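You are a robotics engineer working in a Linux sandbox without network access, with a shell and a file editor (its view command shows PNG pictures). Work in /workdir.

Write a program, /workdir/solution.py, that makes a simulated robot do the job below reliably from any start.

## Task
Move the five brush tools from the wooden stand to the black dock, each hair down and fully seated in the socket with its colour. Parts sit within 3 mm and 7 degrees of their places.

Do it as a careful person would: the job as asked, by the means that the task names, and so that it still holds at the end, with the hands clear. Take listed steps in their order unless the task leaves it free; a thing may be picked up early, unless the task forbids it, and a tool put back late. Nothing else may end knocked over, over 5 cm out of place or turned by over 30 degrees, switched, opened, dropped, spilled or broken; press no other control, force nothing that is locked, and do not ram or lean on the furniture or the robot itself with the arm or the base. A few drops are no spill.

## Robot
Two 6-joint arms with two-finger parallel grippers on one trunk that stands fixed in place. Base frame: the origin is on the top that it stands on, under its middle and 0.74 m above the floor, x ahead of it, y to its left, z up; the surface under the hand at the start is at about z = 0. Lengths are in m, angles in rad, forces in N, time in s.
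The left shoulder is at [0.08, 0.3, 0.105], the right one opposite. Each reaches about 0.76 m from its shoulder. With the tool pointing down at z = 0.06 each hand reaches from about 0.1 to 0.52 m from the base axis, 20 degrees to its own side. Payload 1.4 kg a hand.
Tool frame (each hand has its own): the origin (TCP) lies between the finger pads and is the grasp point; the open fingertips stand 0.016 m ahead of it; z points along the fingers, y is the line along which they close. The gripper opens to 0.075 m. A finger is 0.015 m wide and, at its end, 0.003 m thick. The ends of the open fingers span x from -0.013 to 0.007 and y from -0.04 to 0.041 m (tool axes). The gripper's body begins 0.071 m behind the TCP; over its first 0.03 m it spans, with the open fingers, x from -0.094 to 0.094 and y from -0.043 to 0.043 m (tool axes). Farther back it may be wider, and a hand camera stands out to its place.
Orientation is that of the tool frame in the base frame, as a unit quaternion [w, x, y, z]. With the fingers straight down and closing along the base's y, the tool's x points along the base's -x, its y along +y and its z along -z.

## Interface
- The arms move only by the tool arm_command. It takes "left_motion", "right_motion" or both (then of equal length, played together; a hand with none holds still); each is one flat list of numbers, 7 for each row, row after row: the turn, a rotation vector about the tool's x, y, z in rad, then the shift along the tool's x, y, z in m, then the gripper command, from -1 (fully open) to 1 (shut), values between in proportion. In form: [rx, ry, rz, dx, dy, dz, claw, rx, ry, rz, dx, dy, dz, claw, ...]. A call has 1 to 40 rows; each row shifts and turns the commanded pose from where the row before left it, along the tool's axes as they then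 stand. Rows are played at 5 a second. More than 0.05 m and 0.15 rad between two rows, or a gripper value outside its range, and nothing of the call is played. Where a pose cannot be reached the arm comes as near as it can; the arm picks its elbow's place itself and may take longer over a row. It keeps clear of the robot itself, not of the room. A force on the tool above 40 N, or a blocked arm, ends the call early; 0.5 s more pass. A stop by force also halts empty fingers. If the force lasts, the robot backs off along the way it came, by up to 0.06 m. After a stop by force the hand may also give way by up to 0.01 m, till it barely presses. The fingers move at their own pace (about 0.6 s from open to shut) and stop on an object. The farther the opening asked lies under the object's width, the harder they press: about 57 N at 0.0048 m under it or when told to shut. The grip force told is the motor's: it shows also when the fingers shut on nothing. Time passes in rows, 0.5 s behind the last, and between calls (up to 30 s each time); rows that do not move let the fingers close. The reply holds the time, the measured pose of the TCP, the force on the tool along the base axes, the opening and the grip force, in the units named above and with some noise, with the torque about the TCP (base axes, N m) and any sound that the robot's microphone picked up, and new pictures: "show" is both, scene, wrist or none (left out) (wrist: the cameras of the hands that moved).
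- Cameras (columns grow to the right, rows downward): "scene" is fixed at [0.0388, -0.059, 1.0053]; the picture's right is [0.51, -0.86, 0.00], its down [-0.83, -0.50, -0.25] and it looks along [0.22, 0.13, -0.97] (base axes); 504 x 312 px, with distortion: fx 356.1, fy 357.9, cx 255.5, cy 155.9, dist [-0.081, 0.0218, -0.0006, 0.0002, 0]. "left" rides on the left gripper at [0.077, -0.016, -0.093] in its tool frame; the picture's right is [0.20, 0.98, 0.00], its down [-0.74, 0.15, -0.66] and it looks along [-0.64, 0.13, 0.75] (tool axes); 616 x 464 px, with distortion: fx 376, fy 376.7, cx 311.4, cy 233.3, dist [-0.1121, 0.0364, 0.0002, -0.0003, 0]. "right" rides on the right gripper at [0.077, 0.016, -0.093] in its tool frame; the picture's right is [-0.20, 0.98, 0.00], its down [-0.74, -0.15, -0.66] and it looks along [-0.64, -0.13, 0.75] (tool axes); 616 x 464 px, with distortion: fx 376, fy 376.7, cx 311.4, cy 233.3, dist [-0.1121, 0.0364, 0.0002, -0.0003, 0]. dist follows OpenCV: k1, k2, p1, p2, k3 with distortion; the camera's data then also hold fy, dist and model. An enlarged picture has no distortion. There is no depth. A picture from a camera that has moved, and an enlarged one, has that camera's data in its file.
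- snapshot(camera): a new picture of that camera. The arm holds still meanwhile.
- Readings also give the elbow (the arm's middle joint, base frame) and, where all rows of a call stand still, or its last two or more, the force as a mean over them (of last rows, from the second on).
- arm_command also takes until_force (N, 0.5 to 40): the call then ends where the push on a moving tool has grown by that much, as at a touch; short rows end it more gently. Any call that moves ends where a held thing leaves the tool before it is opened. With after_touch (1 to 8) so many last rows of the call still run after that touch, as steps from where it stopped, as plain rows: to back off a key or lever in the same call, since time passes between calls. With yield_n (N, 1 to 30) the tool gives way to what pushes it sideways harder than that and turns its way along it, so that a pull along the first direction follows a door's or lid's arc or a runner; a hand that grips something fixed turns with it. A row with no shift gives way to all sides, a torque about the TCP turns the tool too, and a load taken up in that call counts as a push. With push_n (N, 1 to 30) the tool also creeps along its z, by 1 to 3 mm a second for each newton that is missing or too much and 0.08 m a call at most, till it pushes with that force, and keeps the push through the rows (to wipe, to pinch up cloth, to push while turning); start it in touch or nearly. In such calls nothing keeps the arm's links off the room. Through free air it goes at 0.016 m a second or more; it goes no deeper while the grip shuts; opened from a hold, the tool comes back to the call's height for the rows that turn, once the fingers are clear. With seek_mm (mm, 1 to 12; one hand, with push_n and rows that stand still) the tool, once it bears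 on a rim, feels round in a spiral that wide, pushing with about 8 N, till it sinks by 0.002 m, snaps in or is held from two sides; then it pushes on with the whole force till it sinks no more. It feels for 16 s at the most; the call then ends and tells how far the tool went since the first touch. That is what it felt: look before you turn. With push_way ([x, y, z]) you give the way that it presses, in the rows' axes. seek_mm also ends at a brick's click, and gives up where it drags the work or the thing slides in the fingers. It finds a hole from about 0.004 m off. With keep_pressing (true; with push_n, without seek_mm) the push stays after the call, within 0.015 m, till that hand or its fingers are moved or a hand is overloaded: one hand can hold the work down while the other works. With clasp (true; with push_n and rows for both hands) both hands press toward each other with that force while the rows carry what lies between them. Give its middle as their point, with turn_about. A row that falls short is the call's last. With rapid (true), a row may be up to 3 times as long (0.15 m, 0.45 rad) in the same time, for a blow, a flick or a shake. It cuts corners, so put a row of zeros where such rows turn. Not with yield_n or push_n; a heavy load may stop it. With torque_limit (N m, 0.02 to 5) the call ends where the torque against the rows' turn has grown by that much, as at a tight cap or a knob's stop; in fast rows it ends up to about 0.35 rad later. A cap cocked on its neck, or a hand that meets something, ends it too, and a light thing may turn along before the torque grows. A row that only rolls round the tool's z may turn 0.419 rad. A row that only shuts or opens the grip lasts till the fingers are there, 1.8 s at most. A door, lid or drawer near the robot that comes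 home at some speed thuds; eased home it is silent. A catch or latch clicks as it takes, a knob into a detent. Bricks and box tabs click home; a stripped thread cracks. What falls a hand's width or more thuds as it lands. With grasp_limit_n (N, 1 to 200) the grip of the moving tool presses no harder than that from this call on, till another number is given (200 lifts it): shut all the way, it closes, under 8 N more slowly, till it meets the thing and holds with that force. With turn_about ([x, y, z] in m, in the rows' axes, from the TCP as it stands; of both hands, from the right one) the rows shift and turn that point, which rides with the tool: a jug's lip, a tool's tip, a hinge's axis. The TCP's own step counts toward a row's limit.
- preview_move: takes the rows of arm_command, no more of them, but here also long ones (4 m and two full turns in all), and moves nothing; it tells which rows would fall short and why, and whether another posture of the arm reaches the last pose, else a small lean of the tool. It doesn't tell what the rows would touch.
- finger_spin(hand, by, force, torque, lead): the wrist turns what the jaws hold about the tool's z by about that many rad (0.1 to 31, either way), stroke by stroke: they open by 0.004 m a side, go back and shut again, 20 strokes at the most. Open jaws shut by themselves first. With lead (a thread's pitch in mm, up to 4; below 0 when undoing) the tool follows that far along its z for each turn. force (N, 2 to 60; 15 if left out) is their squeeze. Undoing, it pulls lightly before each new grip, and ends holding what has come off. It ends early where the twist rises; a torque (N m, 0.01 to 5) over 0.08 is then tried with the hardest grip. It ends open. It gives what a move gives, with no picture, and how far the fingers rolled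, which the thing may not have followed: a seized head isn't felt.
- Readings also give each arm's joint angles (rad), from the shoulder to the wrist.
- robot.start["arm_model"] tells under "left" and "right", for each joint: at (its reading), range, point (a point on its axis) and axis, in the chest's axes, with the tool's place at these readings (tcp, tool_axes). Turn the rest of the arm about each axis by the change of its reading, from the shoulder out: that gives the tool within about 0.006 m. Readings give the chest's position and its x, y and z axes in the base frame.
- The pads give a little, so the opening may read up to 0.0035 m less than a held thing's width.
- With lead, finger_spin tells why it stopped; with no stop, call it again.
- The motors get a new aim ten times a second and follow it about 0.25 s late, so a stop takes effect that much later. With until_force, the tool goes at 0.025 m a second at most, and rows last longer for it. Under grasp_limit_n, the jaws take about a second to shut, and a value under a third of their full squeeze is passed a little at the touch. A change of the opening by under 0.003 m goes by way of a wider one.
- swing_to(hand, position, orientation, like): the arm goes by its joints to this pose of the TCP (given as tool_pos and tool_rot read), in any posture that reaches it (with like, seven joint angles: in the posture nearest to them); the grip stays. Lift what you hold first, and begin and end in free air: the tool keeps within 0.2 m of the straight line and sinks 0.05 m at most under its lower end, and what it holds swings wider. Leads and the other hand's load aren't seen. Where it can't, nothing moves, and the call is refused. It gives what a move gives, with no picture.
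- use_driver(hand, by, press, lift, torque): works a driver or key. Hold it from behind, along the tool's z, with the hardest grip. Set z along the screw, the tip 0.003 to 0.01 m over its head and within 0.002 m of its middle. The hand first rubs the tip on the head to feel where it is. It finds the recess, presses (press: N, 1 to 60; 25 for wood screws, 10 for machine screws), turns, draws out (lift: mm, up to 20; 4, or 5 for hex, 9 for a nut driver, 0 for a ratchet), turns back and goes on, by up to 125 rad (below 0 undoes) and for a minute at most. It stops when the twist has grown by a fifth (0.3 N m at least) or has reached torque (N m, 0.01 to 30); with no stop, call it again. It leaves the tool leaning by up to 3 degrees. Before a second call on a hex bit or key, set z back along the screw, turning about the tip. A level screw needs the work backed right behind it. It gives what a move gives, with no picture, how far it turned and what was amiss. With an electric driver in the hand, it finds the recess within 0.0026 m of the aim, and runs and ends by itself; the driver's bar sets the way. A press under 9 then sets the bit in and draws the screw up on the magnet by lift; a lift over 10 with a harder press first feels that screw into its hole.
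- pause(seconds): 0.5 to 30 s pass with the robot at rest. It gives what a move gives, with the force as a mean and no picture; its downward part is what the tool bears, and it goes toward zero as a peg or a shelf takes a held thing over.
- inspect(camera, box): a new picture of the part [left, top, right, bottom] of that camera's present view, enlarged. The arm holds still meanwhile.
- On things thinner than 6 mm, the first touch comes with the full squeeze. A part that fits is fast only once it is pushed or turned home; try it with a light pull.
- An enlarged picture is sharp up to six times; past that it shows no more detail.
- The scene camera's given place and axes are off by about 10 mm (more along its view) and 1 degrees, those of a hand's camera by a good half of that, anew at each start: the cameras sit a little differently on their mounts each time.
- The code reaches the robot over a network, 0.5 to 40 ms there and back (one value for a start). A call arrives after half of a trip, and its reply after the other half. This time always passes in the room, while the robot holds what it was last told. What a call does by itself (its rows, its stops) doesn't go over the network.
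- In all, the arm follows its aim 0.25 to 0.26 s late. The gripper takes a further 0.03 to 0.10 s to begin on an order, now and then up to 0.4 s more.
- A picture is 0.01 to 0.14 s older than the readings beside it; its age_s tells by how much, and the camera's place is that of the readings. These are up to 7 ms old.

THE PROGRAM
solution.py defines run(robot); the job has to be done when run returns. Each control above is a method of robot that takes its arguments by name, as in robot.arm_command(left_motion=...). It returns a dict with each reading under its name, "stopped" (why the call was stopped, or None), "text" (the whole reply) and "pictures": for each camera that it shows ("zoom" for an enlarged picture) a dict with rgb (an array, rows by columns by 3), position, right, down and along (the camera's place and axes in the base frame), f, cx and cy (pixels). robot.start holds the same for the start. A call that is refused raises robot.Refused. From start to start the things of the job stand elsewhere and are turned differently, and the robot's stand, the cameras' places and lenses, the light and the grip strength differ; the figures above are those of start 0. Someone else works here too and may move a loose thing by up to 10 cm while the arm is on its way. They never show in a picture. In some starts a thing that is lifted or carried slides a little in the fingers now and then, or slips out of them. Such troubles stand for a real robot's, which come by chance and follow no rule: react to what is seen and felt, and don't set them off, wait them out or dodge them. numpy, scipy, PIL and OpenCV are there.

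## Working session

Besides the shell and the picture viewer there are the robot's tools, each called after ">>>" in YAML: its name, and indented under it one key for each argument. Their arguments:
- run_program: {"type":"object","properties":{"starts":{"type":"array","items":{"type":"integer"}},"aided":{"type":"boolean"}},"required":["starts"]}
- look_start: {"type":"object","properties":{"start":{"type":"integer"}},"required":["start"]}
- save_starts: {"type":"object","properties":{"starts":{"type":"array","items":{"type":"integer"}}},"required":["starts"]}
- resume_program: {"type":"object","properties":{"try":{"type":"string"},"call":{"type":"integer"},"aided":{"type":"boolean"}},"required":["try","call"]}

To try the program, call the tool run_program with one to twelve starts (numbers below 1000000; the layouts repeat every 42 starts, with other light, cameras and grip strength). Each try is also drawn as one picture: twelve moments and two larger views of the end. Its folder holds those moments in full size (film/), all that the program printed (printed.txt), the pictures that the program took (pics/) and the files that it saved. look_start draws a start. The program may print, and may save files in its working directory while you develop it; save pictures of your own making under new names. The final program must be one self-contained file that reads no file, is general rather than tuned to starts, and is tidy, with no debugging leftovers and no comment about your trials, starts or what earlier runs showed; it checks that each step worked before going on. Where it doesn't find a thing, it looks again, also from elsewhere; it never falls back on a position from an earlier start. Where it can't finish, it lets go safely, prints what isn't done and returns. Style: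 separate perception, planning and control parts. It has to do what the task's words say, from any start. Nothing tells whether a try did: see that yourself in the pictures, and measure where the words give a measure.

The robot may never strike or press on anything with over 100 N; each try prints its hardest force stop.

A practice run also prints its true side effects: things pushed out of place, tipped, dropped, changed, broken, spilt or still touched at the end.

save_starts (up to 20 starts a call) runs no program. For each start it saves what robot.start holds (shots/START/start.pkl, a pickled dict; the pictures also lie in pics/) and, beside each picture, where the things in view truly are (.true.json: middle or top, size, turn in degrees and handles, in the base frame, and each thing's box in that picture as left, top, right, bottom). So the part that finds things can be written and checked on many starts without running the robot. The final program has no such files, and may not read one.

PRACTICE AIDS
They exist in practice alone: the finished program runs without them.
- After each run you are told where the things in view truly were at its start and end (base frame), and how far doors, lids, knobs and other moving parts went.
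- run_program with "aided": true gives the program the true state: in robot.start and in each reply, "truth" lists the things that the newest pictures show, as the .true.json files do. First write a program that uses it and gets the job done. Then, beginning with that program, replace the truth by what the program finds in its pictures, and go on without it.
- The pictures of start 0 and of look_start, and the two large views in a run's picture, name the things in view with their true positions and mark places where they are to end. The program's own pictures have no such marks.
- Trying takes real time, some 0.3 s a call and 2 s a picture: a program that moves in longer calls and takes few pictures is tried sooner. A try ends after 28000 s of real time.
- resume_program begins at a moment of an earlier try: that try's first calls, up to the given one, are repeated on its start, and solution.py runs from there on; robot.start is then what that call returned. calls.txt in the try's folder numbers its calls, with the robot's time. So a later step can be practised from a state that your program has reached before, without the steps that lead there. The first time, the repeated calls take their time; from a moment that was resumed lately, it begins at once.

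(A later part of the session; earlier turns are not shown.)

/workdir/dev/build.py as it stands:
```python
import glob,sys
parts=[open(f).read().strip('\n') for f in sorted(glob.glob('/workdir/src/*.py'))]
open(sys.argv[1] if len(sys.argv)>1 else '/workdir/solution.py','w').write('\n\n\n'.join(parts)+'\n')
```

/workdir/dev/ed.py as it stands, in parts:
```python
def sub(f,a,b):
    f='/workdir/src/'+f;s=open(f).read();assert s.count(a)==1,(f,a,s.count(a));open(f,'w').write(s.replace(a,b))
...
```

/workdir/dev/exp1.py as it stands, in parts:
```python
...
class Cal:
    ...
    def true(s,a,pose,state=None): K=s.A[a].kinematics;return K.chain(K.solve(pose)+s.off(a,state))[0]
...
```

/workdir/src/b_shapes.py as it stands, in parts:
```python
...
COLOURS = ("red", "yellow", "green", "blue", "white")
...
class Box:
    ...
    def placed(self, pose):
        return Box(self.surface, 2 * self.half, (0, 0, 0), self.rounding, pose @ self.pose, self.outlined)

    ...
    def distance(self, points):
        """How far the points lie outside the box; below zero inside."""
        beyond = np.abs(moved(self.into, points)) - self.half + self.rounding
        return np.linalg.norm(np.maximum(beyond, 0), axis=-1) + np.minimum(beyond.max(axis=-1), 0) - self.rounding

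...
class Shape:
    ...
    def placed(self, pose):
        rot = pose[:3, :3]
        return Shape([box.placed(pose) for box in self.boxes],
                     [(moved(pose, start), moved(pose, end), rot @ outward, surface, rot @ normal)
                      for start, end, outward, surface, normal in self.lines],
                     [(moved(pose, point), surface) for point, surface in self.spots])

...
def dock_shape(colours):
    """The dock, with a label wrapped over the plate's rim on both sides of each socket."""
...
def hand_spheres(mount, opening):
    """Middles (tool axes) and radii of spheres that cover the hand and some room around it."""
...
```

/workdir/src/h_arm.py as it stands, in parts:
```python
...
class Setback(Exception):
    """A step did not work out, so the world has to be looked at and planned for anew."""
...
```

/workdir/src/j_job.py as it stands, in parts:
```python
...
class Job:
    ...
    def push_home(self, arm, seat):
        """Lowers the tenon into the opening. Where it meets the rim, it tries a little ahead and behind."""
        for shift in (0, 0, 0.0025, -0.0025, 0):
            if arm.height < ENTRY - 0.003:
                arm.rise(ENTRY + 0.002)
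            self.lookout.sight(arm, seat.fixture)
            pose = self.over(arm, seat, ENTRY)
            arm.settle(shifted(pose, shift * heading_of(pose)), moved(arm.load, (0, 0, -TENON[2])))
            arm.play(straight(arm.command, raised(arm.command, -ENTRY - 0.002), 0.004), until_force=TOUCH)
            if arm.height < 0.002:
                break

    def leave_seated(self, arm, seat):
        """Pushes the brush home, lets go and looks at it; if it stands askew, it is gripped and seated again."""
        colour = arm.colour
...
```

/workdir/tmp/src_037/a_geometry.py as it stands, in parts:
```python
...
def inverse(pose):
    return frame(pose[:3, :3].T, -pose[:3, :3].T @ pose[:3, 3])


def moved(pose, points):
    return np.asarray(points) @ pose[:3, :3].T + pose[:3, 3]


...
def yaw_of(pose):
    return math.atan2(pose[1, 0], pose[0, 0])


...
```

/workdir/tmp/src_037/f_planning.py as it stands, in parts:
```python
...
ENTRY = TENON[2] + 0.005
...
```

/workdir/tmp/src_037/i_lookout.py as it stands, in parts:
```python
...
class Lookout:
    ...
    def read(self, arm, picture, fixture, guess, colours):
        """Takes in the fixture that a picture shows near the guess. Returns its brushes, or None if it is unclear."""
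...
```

```bash
cd /workdir/dev; cat P.py | head -30; cat ../src/e_world.py; ls ../shots/33 ../shots/33/pics; python - <<'E'
import json,glob
for f in glob.glob('/workdir/shots/33/pics/*scene*.true.json'):
    print(open(f).read()[:2500])
E
```

```text
import glob,pickle,json,sys,time
from scipy.optimize import least_squares
for _f in sorted(glob.glob('/workdir/src/*.py')): exec(compile(open(_f).read(),_f,'exec'))
np.set_printoptions(suppress=True,linewidth=200,precision=2)
def draw(picture,shapes,others=(),scale=2,reach=3,im=None):
    if im is None: im=cv2.resize((picture.rgb[:,:,::-1]**0.8*255).astype(np.uint8),None,fx=scale,fy=scale,interpolation=cv2.INTER_CUBIC)
    for sh in shapes:
        e=expected_edges(picture,sh,others);px=e.pixels
        if not len(px): continue
        d,f=find_edges(picture,e,reach)
        for p,dd,ff in zip(px,d,f):
            c=(0,255,0) if ff and abs(dd)<1.5 else (0,165,255) if ff else (255,0,255)
            cv2.circle(im,tuple(np.int32(((p+0.5)*scale-0.5)*16)),20,c,-1,cv2.LINE_AA,4)
    return im
def tool_of(r,a):
    q=r[a+'_tool_rot'];return frame(Rotation.from_quat([*q[1:],q[0]]).as_matrix(),r[a+'_tool_pos'])
def fmt(s): return str(np.round(np.r_[np.degrees(s[:3]),np.array(s[3:])*1e3],1))
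def sheet(path,ims,cols):
    ims=list(ims)
    while len(ims)%cols: ims.append(np.zeros_like(ims[0]))
    cv2.imwrite(path,np.vstack([np.hstack(ims[r:r+cols]) for r in range(0,len(ims),cols)]))
# ---------------------------------------------------------------- perception: what is known of the world

Seat = namedtuple("Seat", "fixture index yaw")


class World:
    """Where the stand, the dock and the brushes are.

    A Kalman filter over all sightings estimates the two fixtures' places (x, y, yaw) together with
    the errors of the arms' readings.
    """

    PARTS = {"left": slice(0, 12), "right": slice(12, 24), "stand": slice(24, 27), "dock": slice(27, 30)}
    ARM_SPREAD = [0.012, 0.015, 0.015, 0.05, 0.03, 0.04, 0.006, 0.012, 0.002, 0.012, 0.003, 0.004]
    PLACE_SPREAD = [0.03, 0.03, 0.1]
    PLAY = covariance_of(0.007, 0.007, 0.007, 0.0016, 0.0016, 0.0016)  # what the arms' errors leave unexplained
    CREEP = covariance_of(0.0005, 0.0005, 0.003)  # how far the loose stand may shift between two sightings
    SURPRISE = 25

    def __init__(self, kinematics):
        self.kinematics = kinematics
        self.covariance = covariance_of(*self.ARM_SPREAD * 2, *self.PLACE_SPREAD * 2)
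        self.state = np.zeros(len(self.covariance))
        self.labels = ["paint"] * len(COLOURS)
        self.seats = {}
        self.loose = {}  # the poses, as far as they are known, of brushes that lie about
        self.unproven = set()  # brushes that no close look has shown to be fully seated since they were gripped
        self.found = set()

    def pose(self, fixture, state=None):
        x, y, yaw = (self.state if state is None else state)[self.PARTS[fixture]]
        return upright((x, y, TOP), yaw)

    def seat_pose(self, seat):
        return self.pose(seat.fixture) @ upright(OPENINGS[seat.fixture][seat.index], seat.yaw)

    def goal(self, colour):
        return Seat("dock", self.labels.index(colour), 0.0)

    def is_home(self, colour):
        return colour in self.seats and self.seats[colour][:2] == self.goal(colour)[:2]

    def colours_in(self, fixture):
        return [colour for colour, seat in self.seats.items() if seat.fixture == fixture]

    def shape(self, fixture, without=None):
        """The fixture with the brushes in it, in its own frame."""
        shape = stand_shape() if fixture == "stand" else dock_shape(self.labels)
        for colour, seat in self.seats.items():
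            if seat.fixture == fixture and colour != without:
                shape += block_shape(colour).placed(upright(OPENINGS[fixture][seat.index], seat.yaw))
        for opening in OPENINGS[fixture] if fixture == "stand" and fixture not in self.found else ():
            shape += unknown_block_shape().placed(frame(place=opening))
        return shape

    def boxes(self, fixture, without=None):
        """What of a fixture and its brushes may hide other things."""
        boxes = self.shape(fixture, without).boxes if fixture in self.found else []
        return [box.placed(self.pose(fixture)) for box in boxes]

    def loose_boxes(self, without=None):
        return [box.placed(pose) for colour, pose in self.loose.items() if colour != without
                for box in brush_shape(colour).boxes]

    def robot_boxes(self):
        """The robot's pole, and its arms' feet and shoulders."""
        boxes = [Box(None, (0.1, 0.1, 1.2), (0, 0, 0))]
        for x, y, _ in (kinematics.base for kinematics in self.kinematics.values()):
            boxes += [Box(None, (0.095, 0.235, 0.11), (x, y, 0)), Box(None, (0.1, 0.1, 0.44), (x, y, 0), 0.05),
                      Box(None, (0.146, 0.146, 0.112), (x, y, 0.105), 0.056)]
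        return boxes

    def solids(self):
        """The fixtures as if they were solid, and the brushes in them."""
        boxes = [Box(None, (*size, TOP), (0, 0, -TOP / 2), pose=self.pose(fixture))
                 for fixture, size in (("stand", STAND), ("dock", DOCK))]
        return boxes + [self.room_of(seat) for seat in self.seats.values()]

    def room_of(self, seat):
        """What a brush takes up above its seat."""
        return Box(None, (*BLOCK[:2], KNOB_TOP), (0, 0, KNOB_TOP / 2), pose=self.seat_pose(seat))

    def label_boxes(self, colour):
        socket = self.seat_pose(self.goal(colour))
        return [Box(None, (*LABEL, DOCK_PLATE), (0, side * (DOCK[1] - LABEL[1]) / 2, -DOCK_PLATE / 2), pose=socket)
                for side in (-1, 1)]

    def put(self, fixture, pose):
        """Forgets where the fixture was and takes it to be near this pose."""
        part = self.PARTS[fixture]
        self.found.add(fixture)
        self.state[part] = pose[0, 3], pose[1, 3], yaw_of(pose)
        self.covariance[part, :] = self.covariance[:, part] = 0
        self.covariance[part, part] = covariance_of(*self.PLACE_SPREAD)

    def tool_from(self, side, joints, fixture, state):
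        """The pose of a tool in a fixture's frame."""
        return inverse(self.pose(fixture, state)) @ self.kinematics[side].true_pose(joints, state[self.PARTS[side]])

    def slopes(self, *sighting):
        tool = self.tool_from(*sighting, self.state)
        trials = self.state + 1e-5 * np.eye(len(self.state))
        return np.array([offset(tool, self.tool_from(*sighting, trial)) for trial in trials]).T / 1e-5

    def doubt(self, *sighting):
        """The covariance, in tool axes, of where an arm at its joint readings should see a fixture."""
        slopes = self.slopes(*sighting)
        return slopes @ self.covariance @ slopes.T + self.PLAY

    def take_in(self, side, joints, fixture, seen):
        """Learns from the fixture's pose as seen in tool axes. Returns the tool's pose that this tells."""
        sighting, loose = (side, joints, fixture), self.PARTS["stand"]
        error = offset(self.tool_from(*sighting, self.state), inverse(seen))
        if fixture == "stand" and error @ np.linalg.solve(self.doubt(*sighting), error) > self.SURPRISE:
            self.put("stand", self.kinematics[side].true_pose(joints) @ seen)
            error = offset(self.tool_from(*sighting, self.state), inverse(seen))
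        slopes = self.slopes(*sighting)
        gain = self.covariance @ slopes.T @ np.linalg.inv(self.doubt(*sighting))
        self.state += gain @ error
        self.covariance -= gain @ slopes @ self.covariance
        self.covariance[loose, loose] += self.CREEP
        for arm, kinematics in self.kinematics.items():
            kinematics.calibrate(self.state[self.PARTS[arm]].copy())
        return self.pose(fixture) @ inverse(seen)
../shots/33:
pics
start.pkl

../shots/33/pics:
000_left.json
000_left.png
000_left.true.json
000_right.json
000_right.png
000_right.true.json
000_scene.json
000_scene.png
000_scene.true.json
{"time_s": 0.0, "things": [{"name": "blue brush tool", "centre": [0.164, 0.015, 0.071], "size": [0.036, 0.028, 0.104], "yaw": -179.0, "tilt": 0, "foot_top_z": [0.019, 0.123], "box": [263, 188, 279, 206]}, {"name": "red brush tool", "centre": [0.238, 0.005, 0.071], "size": [0.036, 0.028, 0.104], "yaw": -49.0, "tilt": 0, "foot_top_z": [0.019, 0.123], "box": [238, 178, 252, 198]}, {"name": "white brush tool", "centre": [0.211, 0.074, 0.071], "size": [0.036, 0.028, 0.104], "yaw": -149.0, "tilt": 0, "foot_top_z": [0.019, 0.123], "box": [239, 201, 256, 220]}, {"name": "green brush tool", "centre": [0.191, -0.054, 0.071], "size": [0.036, 0.028, 0.104], "yaw": -69.0, "tilt": 0, "foot_top_z": [0.019, 0.123], "box": [261, 166, 273, 184]}, {"name": "leaflet", "centre": [0.648, -0.229, 0.133], "size": [0.42, 0.193, 0.265], "yaw": -106.0, "tilt": 0, "foot_top_z": [0.0, 0.265], "box": [66, 35, 210, 182]}, {"name": "drying stand", "centre": [0.213, 0.025, 0.041], "size": [0.23, 0.12, 0.082], "yaw": -129.0, "tilt": 0, "foot_top_z": [0.0, 0.082], "box": [205, 167, 299, 240]}]}
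```

```bash
cd /workdir/dev; cat dbg.py; cat ../src/a_geometry.py
```

```text
"""Dev wrapper: runs src with logging to dbg.txt, overlays and a record of all replies."""
import P,traceback,functools,os
from P import *
LOG=[];REC=[];CUR={'n':0,'t':0,'pic':None}
def log(*a): LOG.append('[%d %.0f] '%(CUR['n'],CUR['t'])+' '.join(map(str,a)))
class Proxy:
    def __init__(s,r):
        s.r=r;s.start=dict(r.start);s.Refused=r.Refused;s.start['pictures']=dict(s.start.get('pictures',{}))
        for a in('left','right'):
            if a not in s.start['pictures']: s.start['pictures'][a]=r.snapshot(camera=a)['pictures'][a]
        REC.append(('start',{},s.start))
    def __getattr__(s,n):
        def f(**k):
            rep=getattr(s.r,n)(**k);CUR['n']+=1;CUR['t']=rep.get('t',CUR['t']);REC.append((n,k,rep))
            if rep.get('stopped'): log('STOPPED',rep['stopped'])
            snd=[l for l in rep.get('text','').split('\n') if 'sound' in l.lower() or 'hear' in l.lower()]
            if snd: log('SOUND',snd)
            return rep
        return f
def wrap(owner,name,after=None,before=None):
    if not hasattr(owner,name): return
    f=getattr(owner,name)
    def g(*a,**k):
        if before: before(*a,**k)
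        try: r=f(*a,**k)
        except P.Setback as e:
            if not hasattr(e,'logged'): e.logged=1;log('SETBACK in',name,':',e)
            raise
        if after: after(r,*a,**k)
        return r
    setattr(owner,name,g)
def overlay(p,shape,others):
    if not SAVE: return
    p._im=draw(p,[shape],others,1.0,im=getattr(p,'_im',None));cv2.imwrite('o%03d.jpg'%CUR['n'],p._im)
SAVE=True
def a_fix(r,p,shape,guess,others,*a): log('  fixture %.2f %d'%(r.share,r.count),fmt(offset(guess,r.pose)));p._im=None;overlay(p,shape.placed(r.pose),others);FIX.append((CUR['n'],p.pose,p.hidden.astype(bool),shape,guess,others,tuple(r)))
HELD=[];FIX=[]
def a_held(r,p,c,tool,guess,others):
    tr=[(x['centre'],x['tilt']) for x in REC[-1][2].get('truth',[]) if x['name'].startswith(c)]
    log('  held',fmt(offset(tool,r@inverse(guess)@tool)),'lean %.1f'%np.degrees(lean_of(r)),tr)
    HELD.append((CUR['n'],c,inverse(tool)@p.pose,tool,inverse(tool)@guess,CUR.get('G')))
wrap(P.Job,'grasp',after=lambda r,job,arm,*a:CUR.update(G=arm.load))
def a_block(r,p,c,guess,others,*a):
    if not CUR.get('quiet'): log('  block',c,'%.2f %d'%(r.share,r.count),fmt(offset(guess,r.pose)))
def b_rb(*a): CUR['quiet']=1
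def a_rb(r,*a): CUR['quiet']=0;log('  blocks',{c:(int(i),round(np.degrees(f)%180)) for c,(i,f) in r.items()})
def a_play(r,arm,cmds,**k): log('    play',arm.side[0],len(cmds),'z %.4f'%arm.pose[2,3],'lag',fmt(np.r_[offset(arm.command,arm.read_pose)[:3],arm.read_pose[:3,3]-arm.command[:3,3]]),arm.reading('wrist_force'),arm.opening,k or '')
def a_settle(r,arm,pose,point=(0,0,0),*a,**k): log('  settled',np.round((moved(arm.pose,point)-moved(pose,point))*1e3,1),'%.1f'%np.degrees(gap(arm.pose,pose)[1]))
wrap(P,'locate_fixture',a_fix);wrap(P,'locate_held',a_held);wrap(P,'locate_block',a_block);wrap(P,'read_blocks',a_rb,b_rb)
wrap(P,'locate_mount',lambda r,d,m,o:log('  mount %.2f'%r.share,fmt(offset(m,r.pose))))
wrap(P,'search_table',lambda r,*a:log('  table %.2f'%r[0],np.round(r[1][:2,3],3).tolist(),'%.0f'%np.degrees(yaw_of(r[1]))))
wrap(P,'read_labels',lambda r,*a:log('  labels',r))
wrap(P.Planner,'next_move',lambda m,*a:log('MOVE',m and (m.colour,m.side,grip_across(m.grip),round(np.degrees(math.acos(-m.grip[2,2]))),m.target.fixture,int(m.target.index))))
wrap(P.Planner,'refuge',lambda m,*a:a[-1]<0 and log('REFUGE',m))
def pz(b): return b is not None and (np.round(b[:3,3],3).tolist(),'axis',np.round(b[:3,2],2).tolist(),'xz %.2f'%b[2,0])
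def tr_of(c): return [(x['centre'],x['tilt'],x['yaw']) for x in REC[-1][2].get('truth',[]) if x['name'].startswith(c)]
def a_spot(r,ps):
    if r[0]>0.9 or len(ps)>1: log('  spot',len(ps),'%.2f'%r[0],pz(r[1]))
    if len(ps)>1: p=ps[-1].picture;p._im=None;overlay(p,head_shape(CUR.get('c','red')).placed(r[1]),ps[0].others)
wrap(P,'patches_in',lambda r,p,c,*a:CUR.update(c=c));wrap(P,'fit_brush',a_spot);wrap(P.Lookout,'find_loose',lambda r,L,c:log('FOUND',r,r and pz(L.world.loose[c]),tr_of(c)));wrap(P,'locate_loose',lambda r,p,c,*a:log('  loose',np.round(moved(r.pose,(0,0,-.011)),4).tolist(),tr_of(c)))
wrap(P.Rescue,'choices',lambda r,R,b,e:(CUR.update(R=R),r or log('TAKE None')));wrap(P.Job,'gather',before=lambda J,arm,c,h,w:log('TAKE',arm.side,(h.kind,round(np.degrees(tilt_of(h.grip))),'w %.3f cost %.2f'%(h.width,CUR['R'].access(arm.side,J.world.loose[c],h)))));wrap(P.Arm,'can_come',lambda r,*a:r or log('  refused',REC[-1][2].get('text','')[:150]))
wrap(P.Rescue,'clearing',lambda r,*a:log('CLEARING',pz(r)));wrap(P.Rescue,'way_out',lambda r,*a:log('  way out',np.round(r,3).tolist()))
wrap(P.Arm,'play',a_play);wrap(P.Arm,'settle',a_settle)
for n in('travel','head_for','aim','follow','take_hold'): wrap(P.Arm,n)
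for C in(P.Job,P.Lookout):
  for n in dir(C):
    if n[0]!='_' and n not in('patches','take','take_in','over','missing','obstacles','search','clues','step','read','work','planner') and callable(getattr(C,n)): wrap(C,n,before=functools.partial(lambda n,*a,**k:log(n.upper(),*[x for x in a if isinstance(x,(str,int))]),n))
def run(robot):
    t0=time.time()
    try: P.run(Proxy(robot))
    except BaseException: log(traceback.format_exc());print(traceback.format_exc()[-110:])
    finally:
        open('dbg.txt','w').write('\n'.join(LOG)+'\n')
        for n,k,r in REC:
            for p in r.get('pictures',{}).values(): p['rgb']=np.asarray(p['rgb'],np.uint8)
        pickle.dump(REC,open('rec.pkl','wb'));pickle.dump(HELD,open('held.pkl','wb'));pickle.dump([(*x[:2],np.packbits(x[2]),*x[3:]) for x in FIX],open('fix.pkl','wb'));print('real %.0f s'%(time.time()-t0),'setbacks',sum('SETBACK' in l for l in LOG))
# ---------------------------------------------------------------- geometry

def rotation(vector):
    """Rotation matrix of a rotation vector."""
    return cv2.Rodrigues(np.asarray(vector, float))[0]


def rotation_vector(matrix):
    return Rotation.from_matrix(matrix[:3, :3]).as_rotvec()


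def frame(rot=None, place=(0, 0, 0)):
    pose = np.eye(4)
    if rot is not None:
        pose[:3, :3] = rot
    pose[:3, 3] = place
    return pose


def upright(place, yaw):
    return frame(rotation([0, 0, yaw]), place)


def inverse(pose):
    return frame(pose[:3, :3].T, -pose[:3, :3].T @ pose[:3, 3])


def moved(pose, points):
    return np.asarray(points) @ pose[:3, :3].T + pose[:3, 3]


def shifted(pose, shift):
    return frame(pose[:3, :3], pose[:3, 3] + shift)


def raised(pose, height):
    return shifted(pose, [0, 0, height])


def backed(tool, distance):
    """The tool drawn back along its fingers."""
    return shifted(tool, -distance * tool[:3, 2])


def nudged(pose, step):
    """The pose turned by step[:3] and shifted by step[3:], in its own axes."""
    return pose @ frame(rotation(step[:3]), step[3:])


def turned(pose, vector, pivot):
    """The pose turned by a rotation vector in base axes about a point."""
    rot = rotation(vector)
    return frame(rot, pivot - rot @ pivot) @ pose


def offset(start, end):
    """The step that nudges start into end."""
    relative = inverse(start) @ end
    return np.r_[rotation_vector(relative), relative[:3, 3]]


def gap(one, other):
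    """Distance and angle between two poses."""
    step = offset(one, other)
    return np.linalg.norm(step[3:]), np.linalg.norm(step[:3])


def yaw_of(pose):
    return math.atan2(pose[1, 0], pose[0, 0])


def lean_of(pose):
    return math.acos(min(1.0, pose[2, 2]))


def wrapped(angle, period=2 * math.pi):
    return (angle + period / 2) % period - period / 2


def hand_pose(place, heading, tilt):
    """Fingers down, leaning by tilt so that they point toward the heading."""
    return frame(rotation([0, 0, heading]) @ rotation([0, -tilt, 0]) @ np.diag([-1.0, 1, -1]), place)


def heading_of(tool):
    """The level direction away from the hand's camera, across the line along which the fingers close."""
    return np.cross(tool[:3, 1], (0, 0, 1))


class Kinematics:
    """One arm: a base yaw, three parallel pitch joints, a side lean and a roll.

    It truly stands off its readings by self.errors: six of the joints, then a turn and a shift of its base.
    """

    JOINTS = [0, 1, 3, 4, 5, 6]
    CAMERA = (0.077, 0, -0.093)

    def __init__(self, model, chest):
        self.rest = np.array(model["at"])[self.JOINTS]
        self.low, self.high = np.array(model["range"])[self.JOINTS].T
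        self.points = np.array(model["point"])[self.JOINTS] + chest
        self.axes = np.array(model["axis"])[self.JOINTS]
        self.axes /= np.linalg.norm(self.axes, axis=1)[:, None]
        self.twists = np.zeros((6, 4, 4))
        self.twists[:, :3, :3] = np.cross(np.eye(3), self.axes[:, None])
        self.twists[:, :3, 3] = np.cross(self.points, self.axes)
        left, _, right = np.linalg.svd(np.array(model["tool_axes"]).T)
        self.tool = frame(left @ right, np.array(model["tcp"]) + chest)
        self.base = self.points[0]
        self.wrist = self.points[5] + self.axes[5] * ((self.points[4] - self.points[5]) @ self.axes[5])
        self.wrist_in_tool = moved(inverse(self.tool), self.wrist)
        self.shoulder = (np.linalg.norm((self.points[1] - self.base)[:2]), self.points[1][2])
        self.lengths = np.linalg.norm(np.diff([*self.points[1:4], self.wrist], axis=0), axis=1)
        self.signs = np.sign([self.axes[0][2], *self.axes[1:4, 1], self.axes[4][0], -self.axes[5][2]])
        self.zero = self.rest - self.signs * self._angles(self.tool)
        self.calibrate(np.zeros(12))

    def calibrate(self, errors):
        self.errors, self.into = errors, inverse(self.footing(errors))

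    def footing(self, errors):
        return shifted(turned(np.eye(4), errors[6:9], self.base), errors[9:])

    def _angles(self, pose):
        wrist = pose[:3, :3] @ self.wrist_in_tool + pose[:3, 3]
        dx, dy = wrist[0] - self.base[0], wrist[1] - self.base[1]
        yaw = math.atan2(dy, dx)
        cos, sin = math.cos(yaw), math.sin(yaw)
        rot = np.array([[cos, sin, 0], [-sin, cos, 0], [0, 0, 1]]) @ pose[:3, :3]
        pitch = math.atan2(rot[0, 2], -rot[2, 2])
        side = math.asin(max(-1.0, min(1.0, rot[1, 2])))
        roll = math.atan2(rot[1, 0], rot[1, 1])
        upper, fore, last = self.lengths
        out = math.hypot(dx, dy) - self.shoulder[0] - last * math.sin(pitch)
        up = wrist[2] - self.shoulder[1] + last * math.cos(pitch)
        bend = (out * out + up * up - upper * upper - fore * fore) / (2 * upper * fore)
        if abs(bend) > 1:
            return None
        bend = math.acos(bend)
        rise = math.atan2(up, out) + math.atan2(fore * math.sin(bend), upper + fore * math.cos(bend))
        return np.array([yaw, -rise, bend, rise - bend - pitch, side, roll])

    def solve(self, pose):
        """Joint angles of a pose, regardless of their limits; None beyond the arm's length."""
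        angles = self._angles(pose)
        return None if angles is None else self.zero + self.signs * angles

    def pose_at(self, joints):
        """The tool's pose at these joint angles, or its poses at many sets of them."""
        pose = np.eye(4)
        for twist, turn in zip(self.twists, (joints - self.rest).T[..., None, None]):
            pose = pose @ (np.eye(4) + np.sin(turn) * twist + (1 - np.cos(turn)) * (twist @ twist))
        return pose @ self.tool

    def true_pose(self, joints, errors=None):
        """Where the tool truly is at these joint readings."""
        errors = self.errors if errors is None else errors
        return self.footing(errors) @ self.pose_at(joints + errors[:6])

    def joints_for(self, pose):
        """What the joints read when the tool truly is at the pose."""
        joints = self.solve(self.into @ pose)
        return None if joints is None else joints - self.errors[:6]

    def wrist_room(self, x, y):
        """How far a wrist at this place keeps from its own base, the robot's pole and the line between them."""
        return np.minimum(np.minimum(np.hypot(x - self.base[0], y - self.base[1]) - 0.035, np.hypot(x, y) - 0.085), x - 0.05)

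    def margin(self, pose):
        """How far, in rad, a true pose keeps from the joint limits, a stretched elbow and the robot's body."""
        joints = self.joints_for(pose)
        if joints is None:
            return -1.0
        bend = (joints[2] + self.errors[2] - self.zero[2]) * self.signs[2]
        wrist, camera = moved(pose, (self.wrist_in_tool, self.CAMERA))[:, :2]
        room = min(self.wrist_room(*wrist), np.hypot(*camera) - 0.07)
        return min((joints - self.low).min(), (self.high - joints).min(), (bend - 0.3) / 2.5, 3 * room)

    def lean_motor(self, pose):
        """Where the motor of the side lean is: it stands out from the wrist, away from the arm's base."""
        wrist = moved(pose, self.wrist_in_tool)
        out = np.cross(pose[:3, 2], rotation([0, 0, self.bearing(wrist)])[:, 1])
        return wrist + 0.045 * out / np.linalg.norm(out)

    def bearing(self, point):
        return math.atan2(point[1] - self.base[1], point[0] - self.base[0])

    def within_reach(self, pose, pivot, most, margin=0.025):
        """The pose, leaning back toward the arm's base about pivot by as little as gives it this margin.

        If no lean does, it is the one that comes nearest, or None if that is not near.
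        """
        bearing, least, nearest = self.bearing(pivot), margin - 0.03, None
        for lean in np.arange(0, most + 1e-6, 0.015):
            leaning = turned(pose, [lean * math.sin(bearing), -lean * math.cos(bearing), 0], pivot)
            room = self.margin(leaning)
            if room >= margin:
                return leaning
            if room > least + 0.002:
                least, nearest = room, leaning
        return nearest
```

```bash
cd /workdir/dev; cat > /tmp/t.py <<'E'
from P import *
R=pickle.load(open('/workdir/runs/049_start33/rec.pkl','rb'))
print(len(R))
for n in (114,121):
    print([ (x['name'],x['centre'],x['yaw'],x['tilt']) for x in R[n][2].get('truth',[])])
seen={}
for n,(a,k,r) in enumerate(R[:140]):
    for x in r.get('truth',[]): seen[x['name']]=(x['centre'],x['yaw'],x['size'])
for k,v in seen.items(): print(k,v)
F=pickle.load(open('/workdir/runs/049_start33/fix.pkl','rb'))
H=pickle.load(open('/workdir/runs/049_start33/held.pkl','rb'))
for h in H:
    if 85<=h[0]<=135:
        n,c,mount,tool,load,G=h
        print(n,c,'tool',np.round(tool[:3,3],4),'z',np.round(tool[:3,2],2),'cam',np.round((tool@mount)[:3,3],4))
E
python /tmp/t.py 2>&1 || (cp /tmp/t.py ./t_tmp.py; python t_tmp.py)
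```

```text
Traceback (most recent call last):
  File "/tmp/t.py", line 1, in <module>
    from P import *
ModuleNotFoundError: No module named 'P'
409
[('yellow brush tool', [0.288, 0.061, 0.092], -69.0, 3), ('blue brush tool', [0.164, 0.015, 0.071], -179.0, 0), ('red brush tool', [0.238, 0.005, 0.071], -49.0, 0), ('white brush tool', [0.211, 0.074, 0.071], -149.0, 0), ('green brush tool', [0.191, -0.054, 0.071], -69.0, 0), ('drying stand', [0.213, 0.025, 0.041], -129.0, 0), ('leaflet', [0.648, -0.229, 0.133], -106.0, 0)]
[('yellow brush tool', [0.287, 0.061, 0.092], -69.0, 3), ('blue brush tool', [0.164, 0.015, 0.071], -179.0, 0), ('red brush tool', [0.238, 0.005, 0.071], -49.0, 0), ('white brush tool', [0.211, 0.074, 0.071], -149.0, 0), ('green brush tool', [0.191, -0.054, 0.071], -69.0, 0), ('drying stand', [0.213, 0.025, 0.041], -129.0, 0)]
blue brush tool ([0.164, 0.015, 0.071], -179.0, [0.036, 0.028, 0.104])
red brush tool ([0.238, 0.005, 0.071], -49.0, [0.036, 0.028, 0.104])
white brush tool ([0.211, 0.074, 0.071], -149.0, [0.036, 0.028, 0.104])
green brush tool ([0.191, -0.054, 0.071], -69.0, [0.036, 0.028, 0.104])
leaflet ([0.648, -0.229, 0.133], -106.0, [0.42, 0.193, 0.265])
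drying stand ([0.213, 0.025, 0.041], -129.0, [0.23, 0.12, 0.082])
yellow brush tool ([0.284, 0.06, 0.093], -69.0, [0.036, 0.028, 0.104])
85 yellow tool [0.31 0.01 0.18] z [-0.33  0.8  -0.51] cam [ 0.33 -0.11  0.16]
89 yellow tool [0.29 0.06 0.12] z [-0.32  0.79 -0.52] cam [ 0.31 -0.05  0.1 ]
94 yellow tool [0.29 0.07 0.12] z [-0.35  0.84 -0.41] cam [ 0.32 -0.05  0.09]
103 yellow tool [0.31 0.01 0.18] z [-0.34  0.83 -0.45] cam [ 0.33 -0.1   0.16]
107 yellow tool [0.29 0.06 0.12] z [-0.34  0.81 -0.48] cam [ 0.32 -0.06  0.1 ]
114 yellow tool [0.29 0.06 0.12] z [-0.31  0.84 -0.45] cam [ 0.32 -0.06  0.1 ]
121 yellow tool [0.29 0.06 0.12] z [-0.32  0.84 -0.45] cam [ 0.32 -0.06  0.1 ]
128 yellow tool [0.29 0.06 0.12] z [-0.32  0.83 -0.45] cam [ 0.32 -0.06  0.1 ]
135 yellow tool [0.29 0.06 0.13] z [-0.32  0.84 -0.43] cam [ 0.31 -0.06  0.1 ]
```

```bash
cd /workdir/dev; cat > t_tmp.py <<'E'
from P import *
np.set_printoptions(precision=4)
F=pickle.load(open('/workdir/runs/049_start33/fix.pkl','rb'))
dock=None
for f in F:
    n,pp,hid,shape,guess,others,r=f
    if any(b.surface=='dark' for b in shape.boxes) and n<100: dock=r[0] if np.shape(r[0])==(4,4) else r[1];print(n,dock[:3,3],np.degrees(yaw_of(dock)))
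H=pickle.load(open('/workdir/runs/049_start33/held.pkl','rb'))
for h in H:
    if 85<=h[0]<=135:
        n,c,mount,tool,load,G=h
        mid,rad=hand_spheres(mount,0.028)
        pts=moved(tool,mid)
        boxes=[b.placed(dock) for b in dock_shape(COLOURS).boxes]
        d=np.array([b.distance(pts)-rad for b in boxes]).min(axis=0)
        i=d.argmin()
        print(n,c,'cam',(tool@mount)[:3,3],'cam in dock',moved(inverse(dock),(tool@mount)[:3,3]),'least',d[i].round(4),i,mid[i], 'tilt',np.degrees(np.arccos(-tool[2,2])).round(1))
E
python t_tmp.py
```

```text
11 [ 0.3253 -0.2436  0.0785] -90.66771505384956
11 [ 0.3253 -0.2436  0.0785] -90.67179043261486
11 [ 0.3253 -0.2436  0.0784] -90.67169838538184
11 [ 0.3253 -0.2436  0.0785] -90.67165965284296
37 [ 0.3302 -0.236   0.0828] -89.58796642196089
37 [ 0.3302 -0.236   0.0827] -89.58214262933795
37 [ 0.3302 -0.236   0.0828] -89.58172766724232
37 [ 0.3302 -0.236   0.0827] -89.58155800281516
85 yellow cam [ 0.3339 -0.1063  0.1638] cam in dock [-0.1302  0.0047  0.0802] least 0.0562 0 [ 0.0773  0.0176 -0.0927] tilt 59.6
89 yellow cam [ 0.3135 -0.0541  0.1045] cam in dock [-0.1822 -0.0154  0.0206] least 0.0109 0 [ 0.0773  0.0176 -0.0927] tilt 58.6
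94 yellow cam [ 0.3169 -0.0471  0.0887] cam in dock [-0.1891 -0.012   0.0048] least 0.0114 0 [ 0.0773  0.0176 -0.0927] tilt 65.6
103 yellow cam [ 0.3344 -0.1047  0.1558] cam in dock [-0.1318  0.0052  0.0722] least 0.0482 0 [ 0.0773  0.0176 -0.0927] tilt 63.4
107 yellow cam [ 0.3151 -0.057   0.098 ] cam in dock [-0.1792 -0.0138  0.0142] least 0.0049 0 [ 0.0773  0.0176 -0.0927] tilt 61.1
114 yellow cam [ 0.3158 -0.0582  0.095 ] cam in dock [-0.178  -0.0131  0.0111] least 0.0024 0 [ 0.0773  0.0176 -0.0927] tilt 63.5
121 yellow cam [ 0.3159 -0.0585  0.0964] cam in dock [-0.1777 -0.013   0.0126] least 0.0029 0 [ 0.0773  0.0176 -0.0927] tilt 63.4
128 yellow cam [ 0.3152 -0.0585  0.0967] cam in dock [-0.1777 -0.0137  0.0129] least 0.003 0 [ 0.0773  0.0176 -0.0927] tilt 63.0
135 yellow cam [ 0.3142 -0.0601  0.0971] cam in dock [-0.1761 -0.0147  0.0133] least 0.0018 0 [ 0.0773  0.0176 -0.0927] tilt 64.5
```

```bash
cd /workdir/dev; cat solution_resume.py; cat solution_rescue.py; cat plantest.py; cat rescuetest.py; cat ed.py
```

```text
import sys,pickle
sys.path.insert(0,'/workdir/dev')
import dbg,P
FIRST='/workdir/runs/041_start77003/rec.pkl';COLOUR,PLACE='green',(0.25,0.07,0)
class Resumed:
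    def __init__(s,r):
        first=pickle.load(open(FIRST,'rb'))[0][2]
        s.r=r;s.start={**first,**r.start,'pictures':first['pictures']}
    def __getattr__(s,n): return getattr(s.r,n)
init=P.Job.__init__
def begin(job,robot):
    init(job,robot);job.world.loose[COLOUR]=P.frame(place=PLACE)
    for arm in job.arms.values(): arm.set_opening(P.FULL_OPENING)
P.Job.__init__=begin
def run(robot): dbg.run(Resumed(robot))
import sys
sys.path.insert(0,'/workdir/dev')
from exp_rescue import run
from P import *
s=pickle.load(open('/workdir/shots/0/start.pkl','rb'))
D=pickle.load(open('/workdir/tmp/dock0.pkl','rb'))
def truth(i): return {x['name'].split()[0]:x for f in glob.glob(f'/workdir/shots/{i}/pics/*.true.json') for x in json.load(open(f))['things']}
def world_of(i,shift=(0,0,0)):
    K={a:Kinematics(s['arm_model'][a],np.array(s['chest position'])) for a in('left','right')}
    for k in K.values(): k.calibrate(np.r_[np.radians([0,0,-0.5,-2,0,0]),np.zeros(6)])
    d=truth(i);w=World(K);w.labels=list(COLOURS);t=d['drying']
    w.put('stand',upright([t['centre'][0]+shift[0],t['centre'][1]+shift[1],0],np.radians(t['yaw'])+shift[2]));w.put('dock',upright([D[i][1],D[i][2],0],-math.pi/2))
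    for k,(c,y) in enumerate(zip(['yellow','red','green','white','blue'],[35,80,60,-20,-50])): w.seats[c]=Seat('stand',k,np.radians(y))
    return w,d
def leaf_dist(d,pts):
    l=d['leaflet'];p=moved(inverse(upright([*l['centre'][:2],0],np.radians(l['yaw']))),pts)
    n=np.array([0.265,0.0965]);n/=np.linalg.norm(n);a=(np.abs(p[:,1])-0.0965)*n[0]+p[:,2]*n[1];b=np.abs(p[:,0])-0.21
    return np.hypot(np.maximum(np.maximum(a,p[:,2]-0.265),0),np.maximum(b,0))
if __name__=='__main__':
  for i in range(int(sys.argv[1]),int(sys.argv[2])):
    w,d=world_of(i);out=[];t0=time.time();near=9
    for _ in range(15):
        m=Planner(w,MOUNTS,[]).next_move()
        if m is None: break
        src=w.seats[m.colour]
        for se in(src,m.target):
            mid,r=hand_spheres(MOUNTS[m.side],0.05);near=min(near,(leaf_dist(d,moved(w.seat_pose(se)@m.grip,mid))-r).min())
        w.seats[m.colour]=m.target;out.append('%s%s%d%s%s'%(m.colour[0],m.side[0].upper(),round(np.degrees(math.acos(-m.grip[2,2]))),'|-'[grip_across(m.grip)],'' if w.is_home(m.colour) else '@turn' if m.target[:2]==src[:2] else '>'+m.target.fixture[0]+str(m.target.index)))
    print(i,'OK' if all(map(w.is_home,COLOURS)) else 'FAIL',len(out),' '.join(out),'leaf %.3f'%near,'%.0fs'%(time.time()-t0),flush=True)
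from plantest import *
from multiprocessing import Pool
def one(k):
    rng=np.random.default_rng(k);i=k%42;w,d=world_of(i)
    order=rng.permutation(5);n=rng.integers(0,5)
    for j in order[:n]: w.seats[COLOURS[j]]=w.goal(COLOURS[j])
    c=COLOURS[order[n]];del w.seats[c];sol=w.solids()
    while 1:
        x,y=rng.normal((0.28,-0.05),(0.11,0.17));q=rng.integers(4);rot=Rotation.from_euler("zyz",(q*np.pi/2,np.pi/2,rng.uniform(0,6.28))).as_matrix()
        b=frame(rot,(x,y,BLOCK[q%2]/2));pts=np.vstack([bx.placed(b).corners() for bx in brush_shape(c).boxes])
        if x>0.07 and min(s_.distance(pts).min() for s_ in sol)>0 and leaf_dist(d,pts).min()>0 and min(np.hypot(x-.06,abs(y)-.3),np.hypot(x,y))>0.08: break
    t0=time.time();R=Rescue(Planner(w,MOUNTS,[]),c);t1=time.time();out=[];near=9;ok=False
    for _ in range(3):
        side,h=(R.choices(b,_+1)+[(None,None)])[0]
        if side is None: out.append('NONE');break
        mid,r=hand_spheres(MOUNTS[side],0.05);near=min(near,*[(leaf_dist(d,moved(backed(b@h.grip,bk),mid))-r).min() for bk in(0,.08)])
        out.append('%s %s t%d c%.1f'%(side[0],h.kind,round(np.degrees(tilt_of(h.grip))),R.access(side,b,h)))
        cost,seat=R.planner.refuge(c,side,h.grip,-0.01)
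        if seat: out.append('>%s %.1f'%(seat.fixture,cost));ok=True;break
        b=R.clearing(side,h)
        if b is None: out.append('NOCLEAR');break
        out.append('lay(%.2f,%.2f)'%(*b[:2,3],))
    return k,ok,'(%.2f,%.2f) gap %.3f'%(x,y,min(s_.distance(pts).min() for s_ in sol)),' '.join(out),'leaf %.3f'%near,'%.0f+%.0fs'%(t1-t0,time.time()-t1)
if __name__=='__main__':
    R=Pool(2).map(one,range(int(sys.argv[1]),int(sys.argv[2])),1)
    for r in R: print(*r)
    print(sum(r[1] for r in R),len(R))
def sub(f,a,b):
    f='/workdir/src/'+f;s=open(f).read();assert s.count(a)==1,(f,a,s.count(a));open(f,'w').write(s.replace(a,b))
def between(f,a,b,new):
    f='/workdir/src/'+f;s=open(f).read();i=s.index(a);j=len(s) if b is None else s.index(b,i+1);open(f,'w').write(s[:i]+new+s[j:])
```

```bash
cd /workdir; diff -rq src tmp/src_037; cmp solution.py tmp/solution_037.py && echo same; grep -n "mount\[:3, 3\]" src/b_shapes.py; nproc; ls tmp | grep -i plan
```

```text
Files src/b_shapes.py and tmp/src_037/b_shapes.py differ
Files src/f_rescue.py and tmp/src_037/f_rescue.py differ
Files src/h_arm.py and tmp/src_037/h_arm.py differ
Files src/j_job.py and tmp/src_037/j_job.py differ
same
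211:    spheres = [(*mount[:3, 3], 0.024)]
212:    spheres += [(*point, 0.016) for point in np.linspace(mount[:3, 3], (0, 0, -0.1), 5)]
2
```

```bash
cd /workdir/dev; (python plantest.py 0 21 > /tmp/p_before_a.txt & python plantest.py 21 42 > /tmp/p_before_b.txt; wait); cat /tmp/p_before_a.txt /tmp/p_before_b.txt | cut -d' ' -f1-30 | sed 's/ [0-9]*s$//' > /tmp/p_before.txt
cat > /tmp/e.py <<'E'
from ed import *
sub('b_shapes.py',"""    spheres = [(*mount[:3, 3], 0.024)]
""","""    spheres = [(*moved(mount, (0, 0, -back)), 0.024) for back in (0, 0.012)]
""")
sub('j_job.py',"""            if arm.height < 0.002:
                break
""","""            if arm.height < 0.002:
                break
            if arm.height > ENTRY:
                raise Setback("something is in the hand's way")
""")
E
python - < /tmp/e.py
(python plantest.py 0 21 > /tmp/p_a.txt & python plantest.py 21 42 > /tmp/p_b.txt; wait); cat /tmp/p_a.txt /tmp/p_b.txt | sed 's/ [0-9]*s$//' > /tmp/p_after.txt; diff <(sed 's/ leaf.*//' /tmp/p_before.txt) <(sed 's/ leaf.*//' /tmp/p_after.txt); grep -c OK /tmp/p_after.txt; python t_tmp.py | tail -9
```

```text
38c38
< 37 OK 5 yL20| wL45| rL20| gL25| bR40-
---
> 37 OK 5 rL20| wL45| yL20| gL25| bR40-
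42
85 yellow cam [ 0.3339 -0.1063  0.1638] cam in dock [-0.1302  0.0047  0.0802] least 0.0542 1 [ 0.085   0.0192 -0.1018] tilt 59.6
89 yellow cam [ 0.3135 -0.0541  0.1045] cam in dock [-0.1822 -0.0154  0.0206] least 0.0011 1 [ 0.085   0.0192 -0.1018] tilt 58.6
94 yellow cam [ 0.3169 -0.0471  0.0887] cam in dock [-0.1891 -0.012   0.0048] least 0.0 1 [ 0.085   0.0192 -0.1018] tilt 65.6
103 yellow cam [ 0.3344 -0.1047  0.1558] cam in dock [-0.1318  0.0052  0.0722] least 0.0454 1 [ 0.085   0.0192 -0.1018] tilt 63.4
107 yellow cam [ 0.3151 -0.057   0.098 ] cam in dock [-0.1792 -0.0138  0.0142] least -0.0058 1 [ 0.085   0.0192 -0.1018] tilt 61.1
114 yellow cam [ 0.3158 -0.0582  0.095 ] cam in dock [-0.178  -0.0131  0.0111] least -0.0089 1 [ 0.085   0.0192 -0.1018] tilt 63.5
121 yellow cam [ 0.3159 -0.0585  0.0964] cam in dock [-0.1777 -0.013   0.0126] least -0.0082 1 [ 0.085   0.0192 -0.1018] tilt 63.4
128 yellow cam [ 0.3152 -0.0585  0.0967] cam in dock [-0.1777 -0.0137  0.0129] least -0.0081 1 [ 0.085   0.0192 -0.1018] tilt 63.0
135 yellow cam [ 0.3142 -0.0601  0.0971] cam in dock [-0.1761 -0.0147  0.0133] least -0.0091 1 [ 0.085   0.0192 -0.1018] tilt 64.5
```

```bash
cd /workdir/dev; timeout 560 python rescuetest.py 0 40 > /tmp/rt.txt; tail -42 /tmp/rt.txt | cut -c1-150 | grep -v " True " ; python build.py /workdir/tmp/cand.py && python /tmp/unused.py; wc -l /workdir/tmp/cand.py
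```

```text
40 40
unused ['_', 'run', '__add__']
2121 lines; over 120: 33 max 133
[(2084, '        print(f"Trying again: {setback}")'), (2104, '        print(f"Not seated in the dock: {\', \'.join(left)}" if left else "All five brushes are seated in their sockets.")')]
2120 /workdir/tmp/cand.py
```

```bash
cd /workdir/dev; python build.py && cp /workdir/solution.py /workdir/tmp/solution_050.py && rm -rf /workdir/tmp/src_050 && cp -r /workdir/src /workdir/tmp/src_050; head -20 /workdir/solution.py; python -c "import ast;ast.parse(open('/workdir/solution.py').read())"; grep -n -i -E "open\(|pickle|truth|json" /workdir/solution.py
```

```text
"""Moves the five brush tools from the wooden stand into the dock's sockets of their colours."""

import contextlib
import copy
import itertools
import math
from collections import namedtuple

import cv2
import numpy as np
from scipy.optimize import linear_sum_assignment
from scipy.spatial.transform import Rotation


# ---------------------------------------------------------------- geometry

def rotation(vector):
    """Rotation matrix of a rotation vector."""
    return cv2.Rodrigues(np.asarray(vector, float))[0]
```

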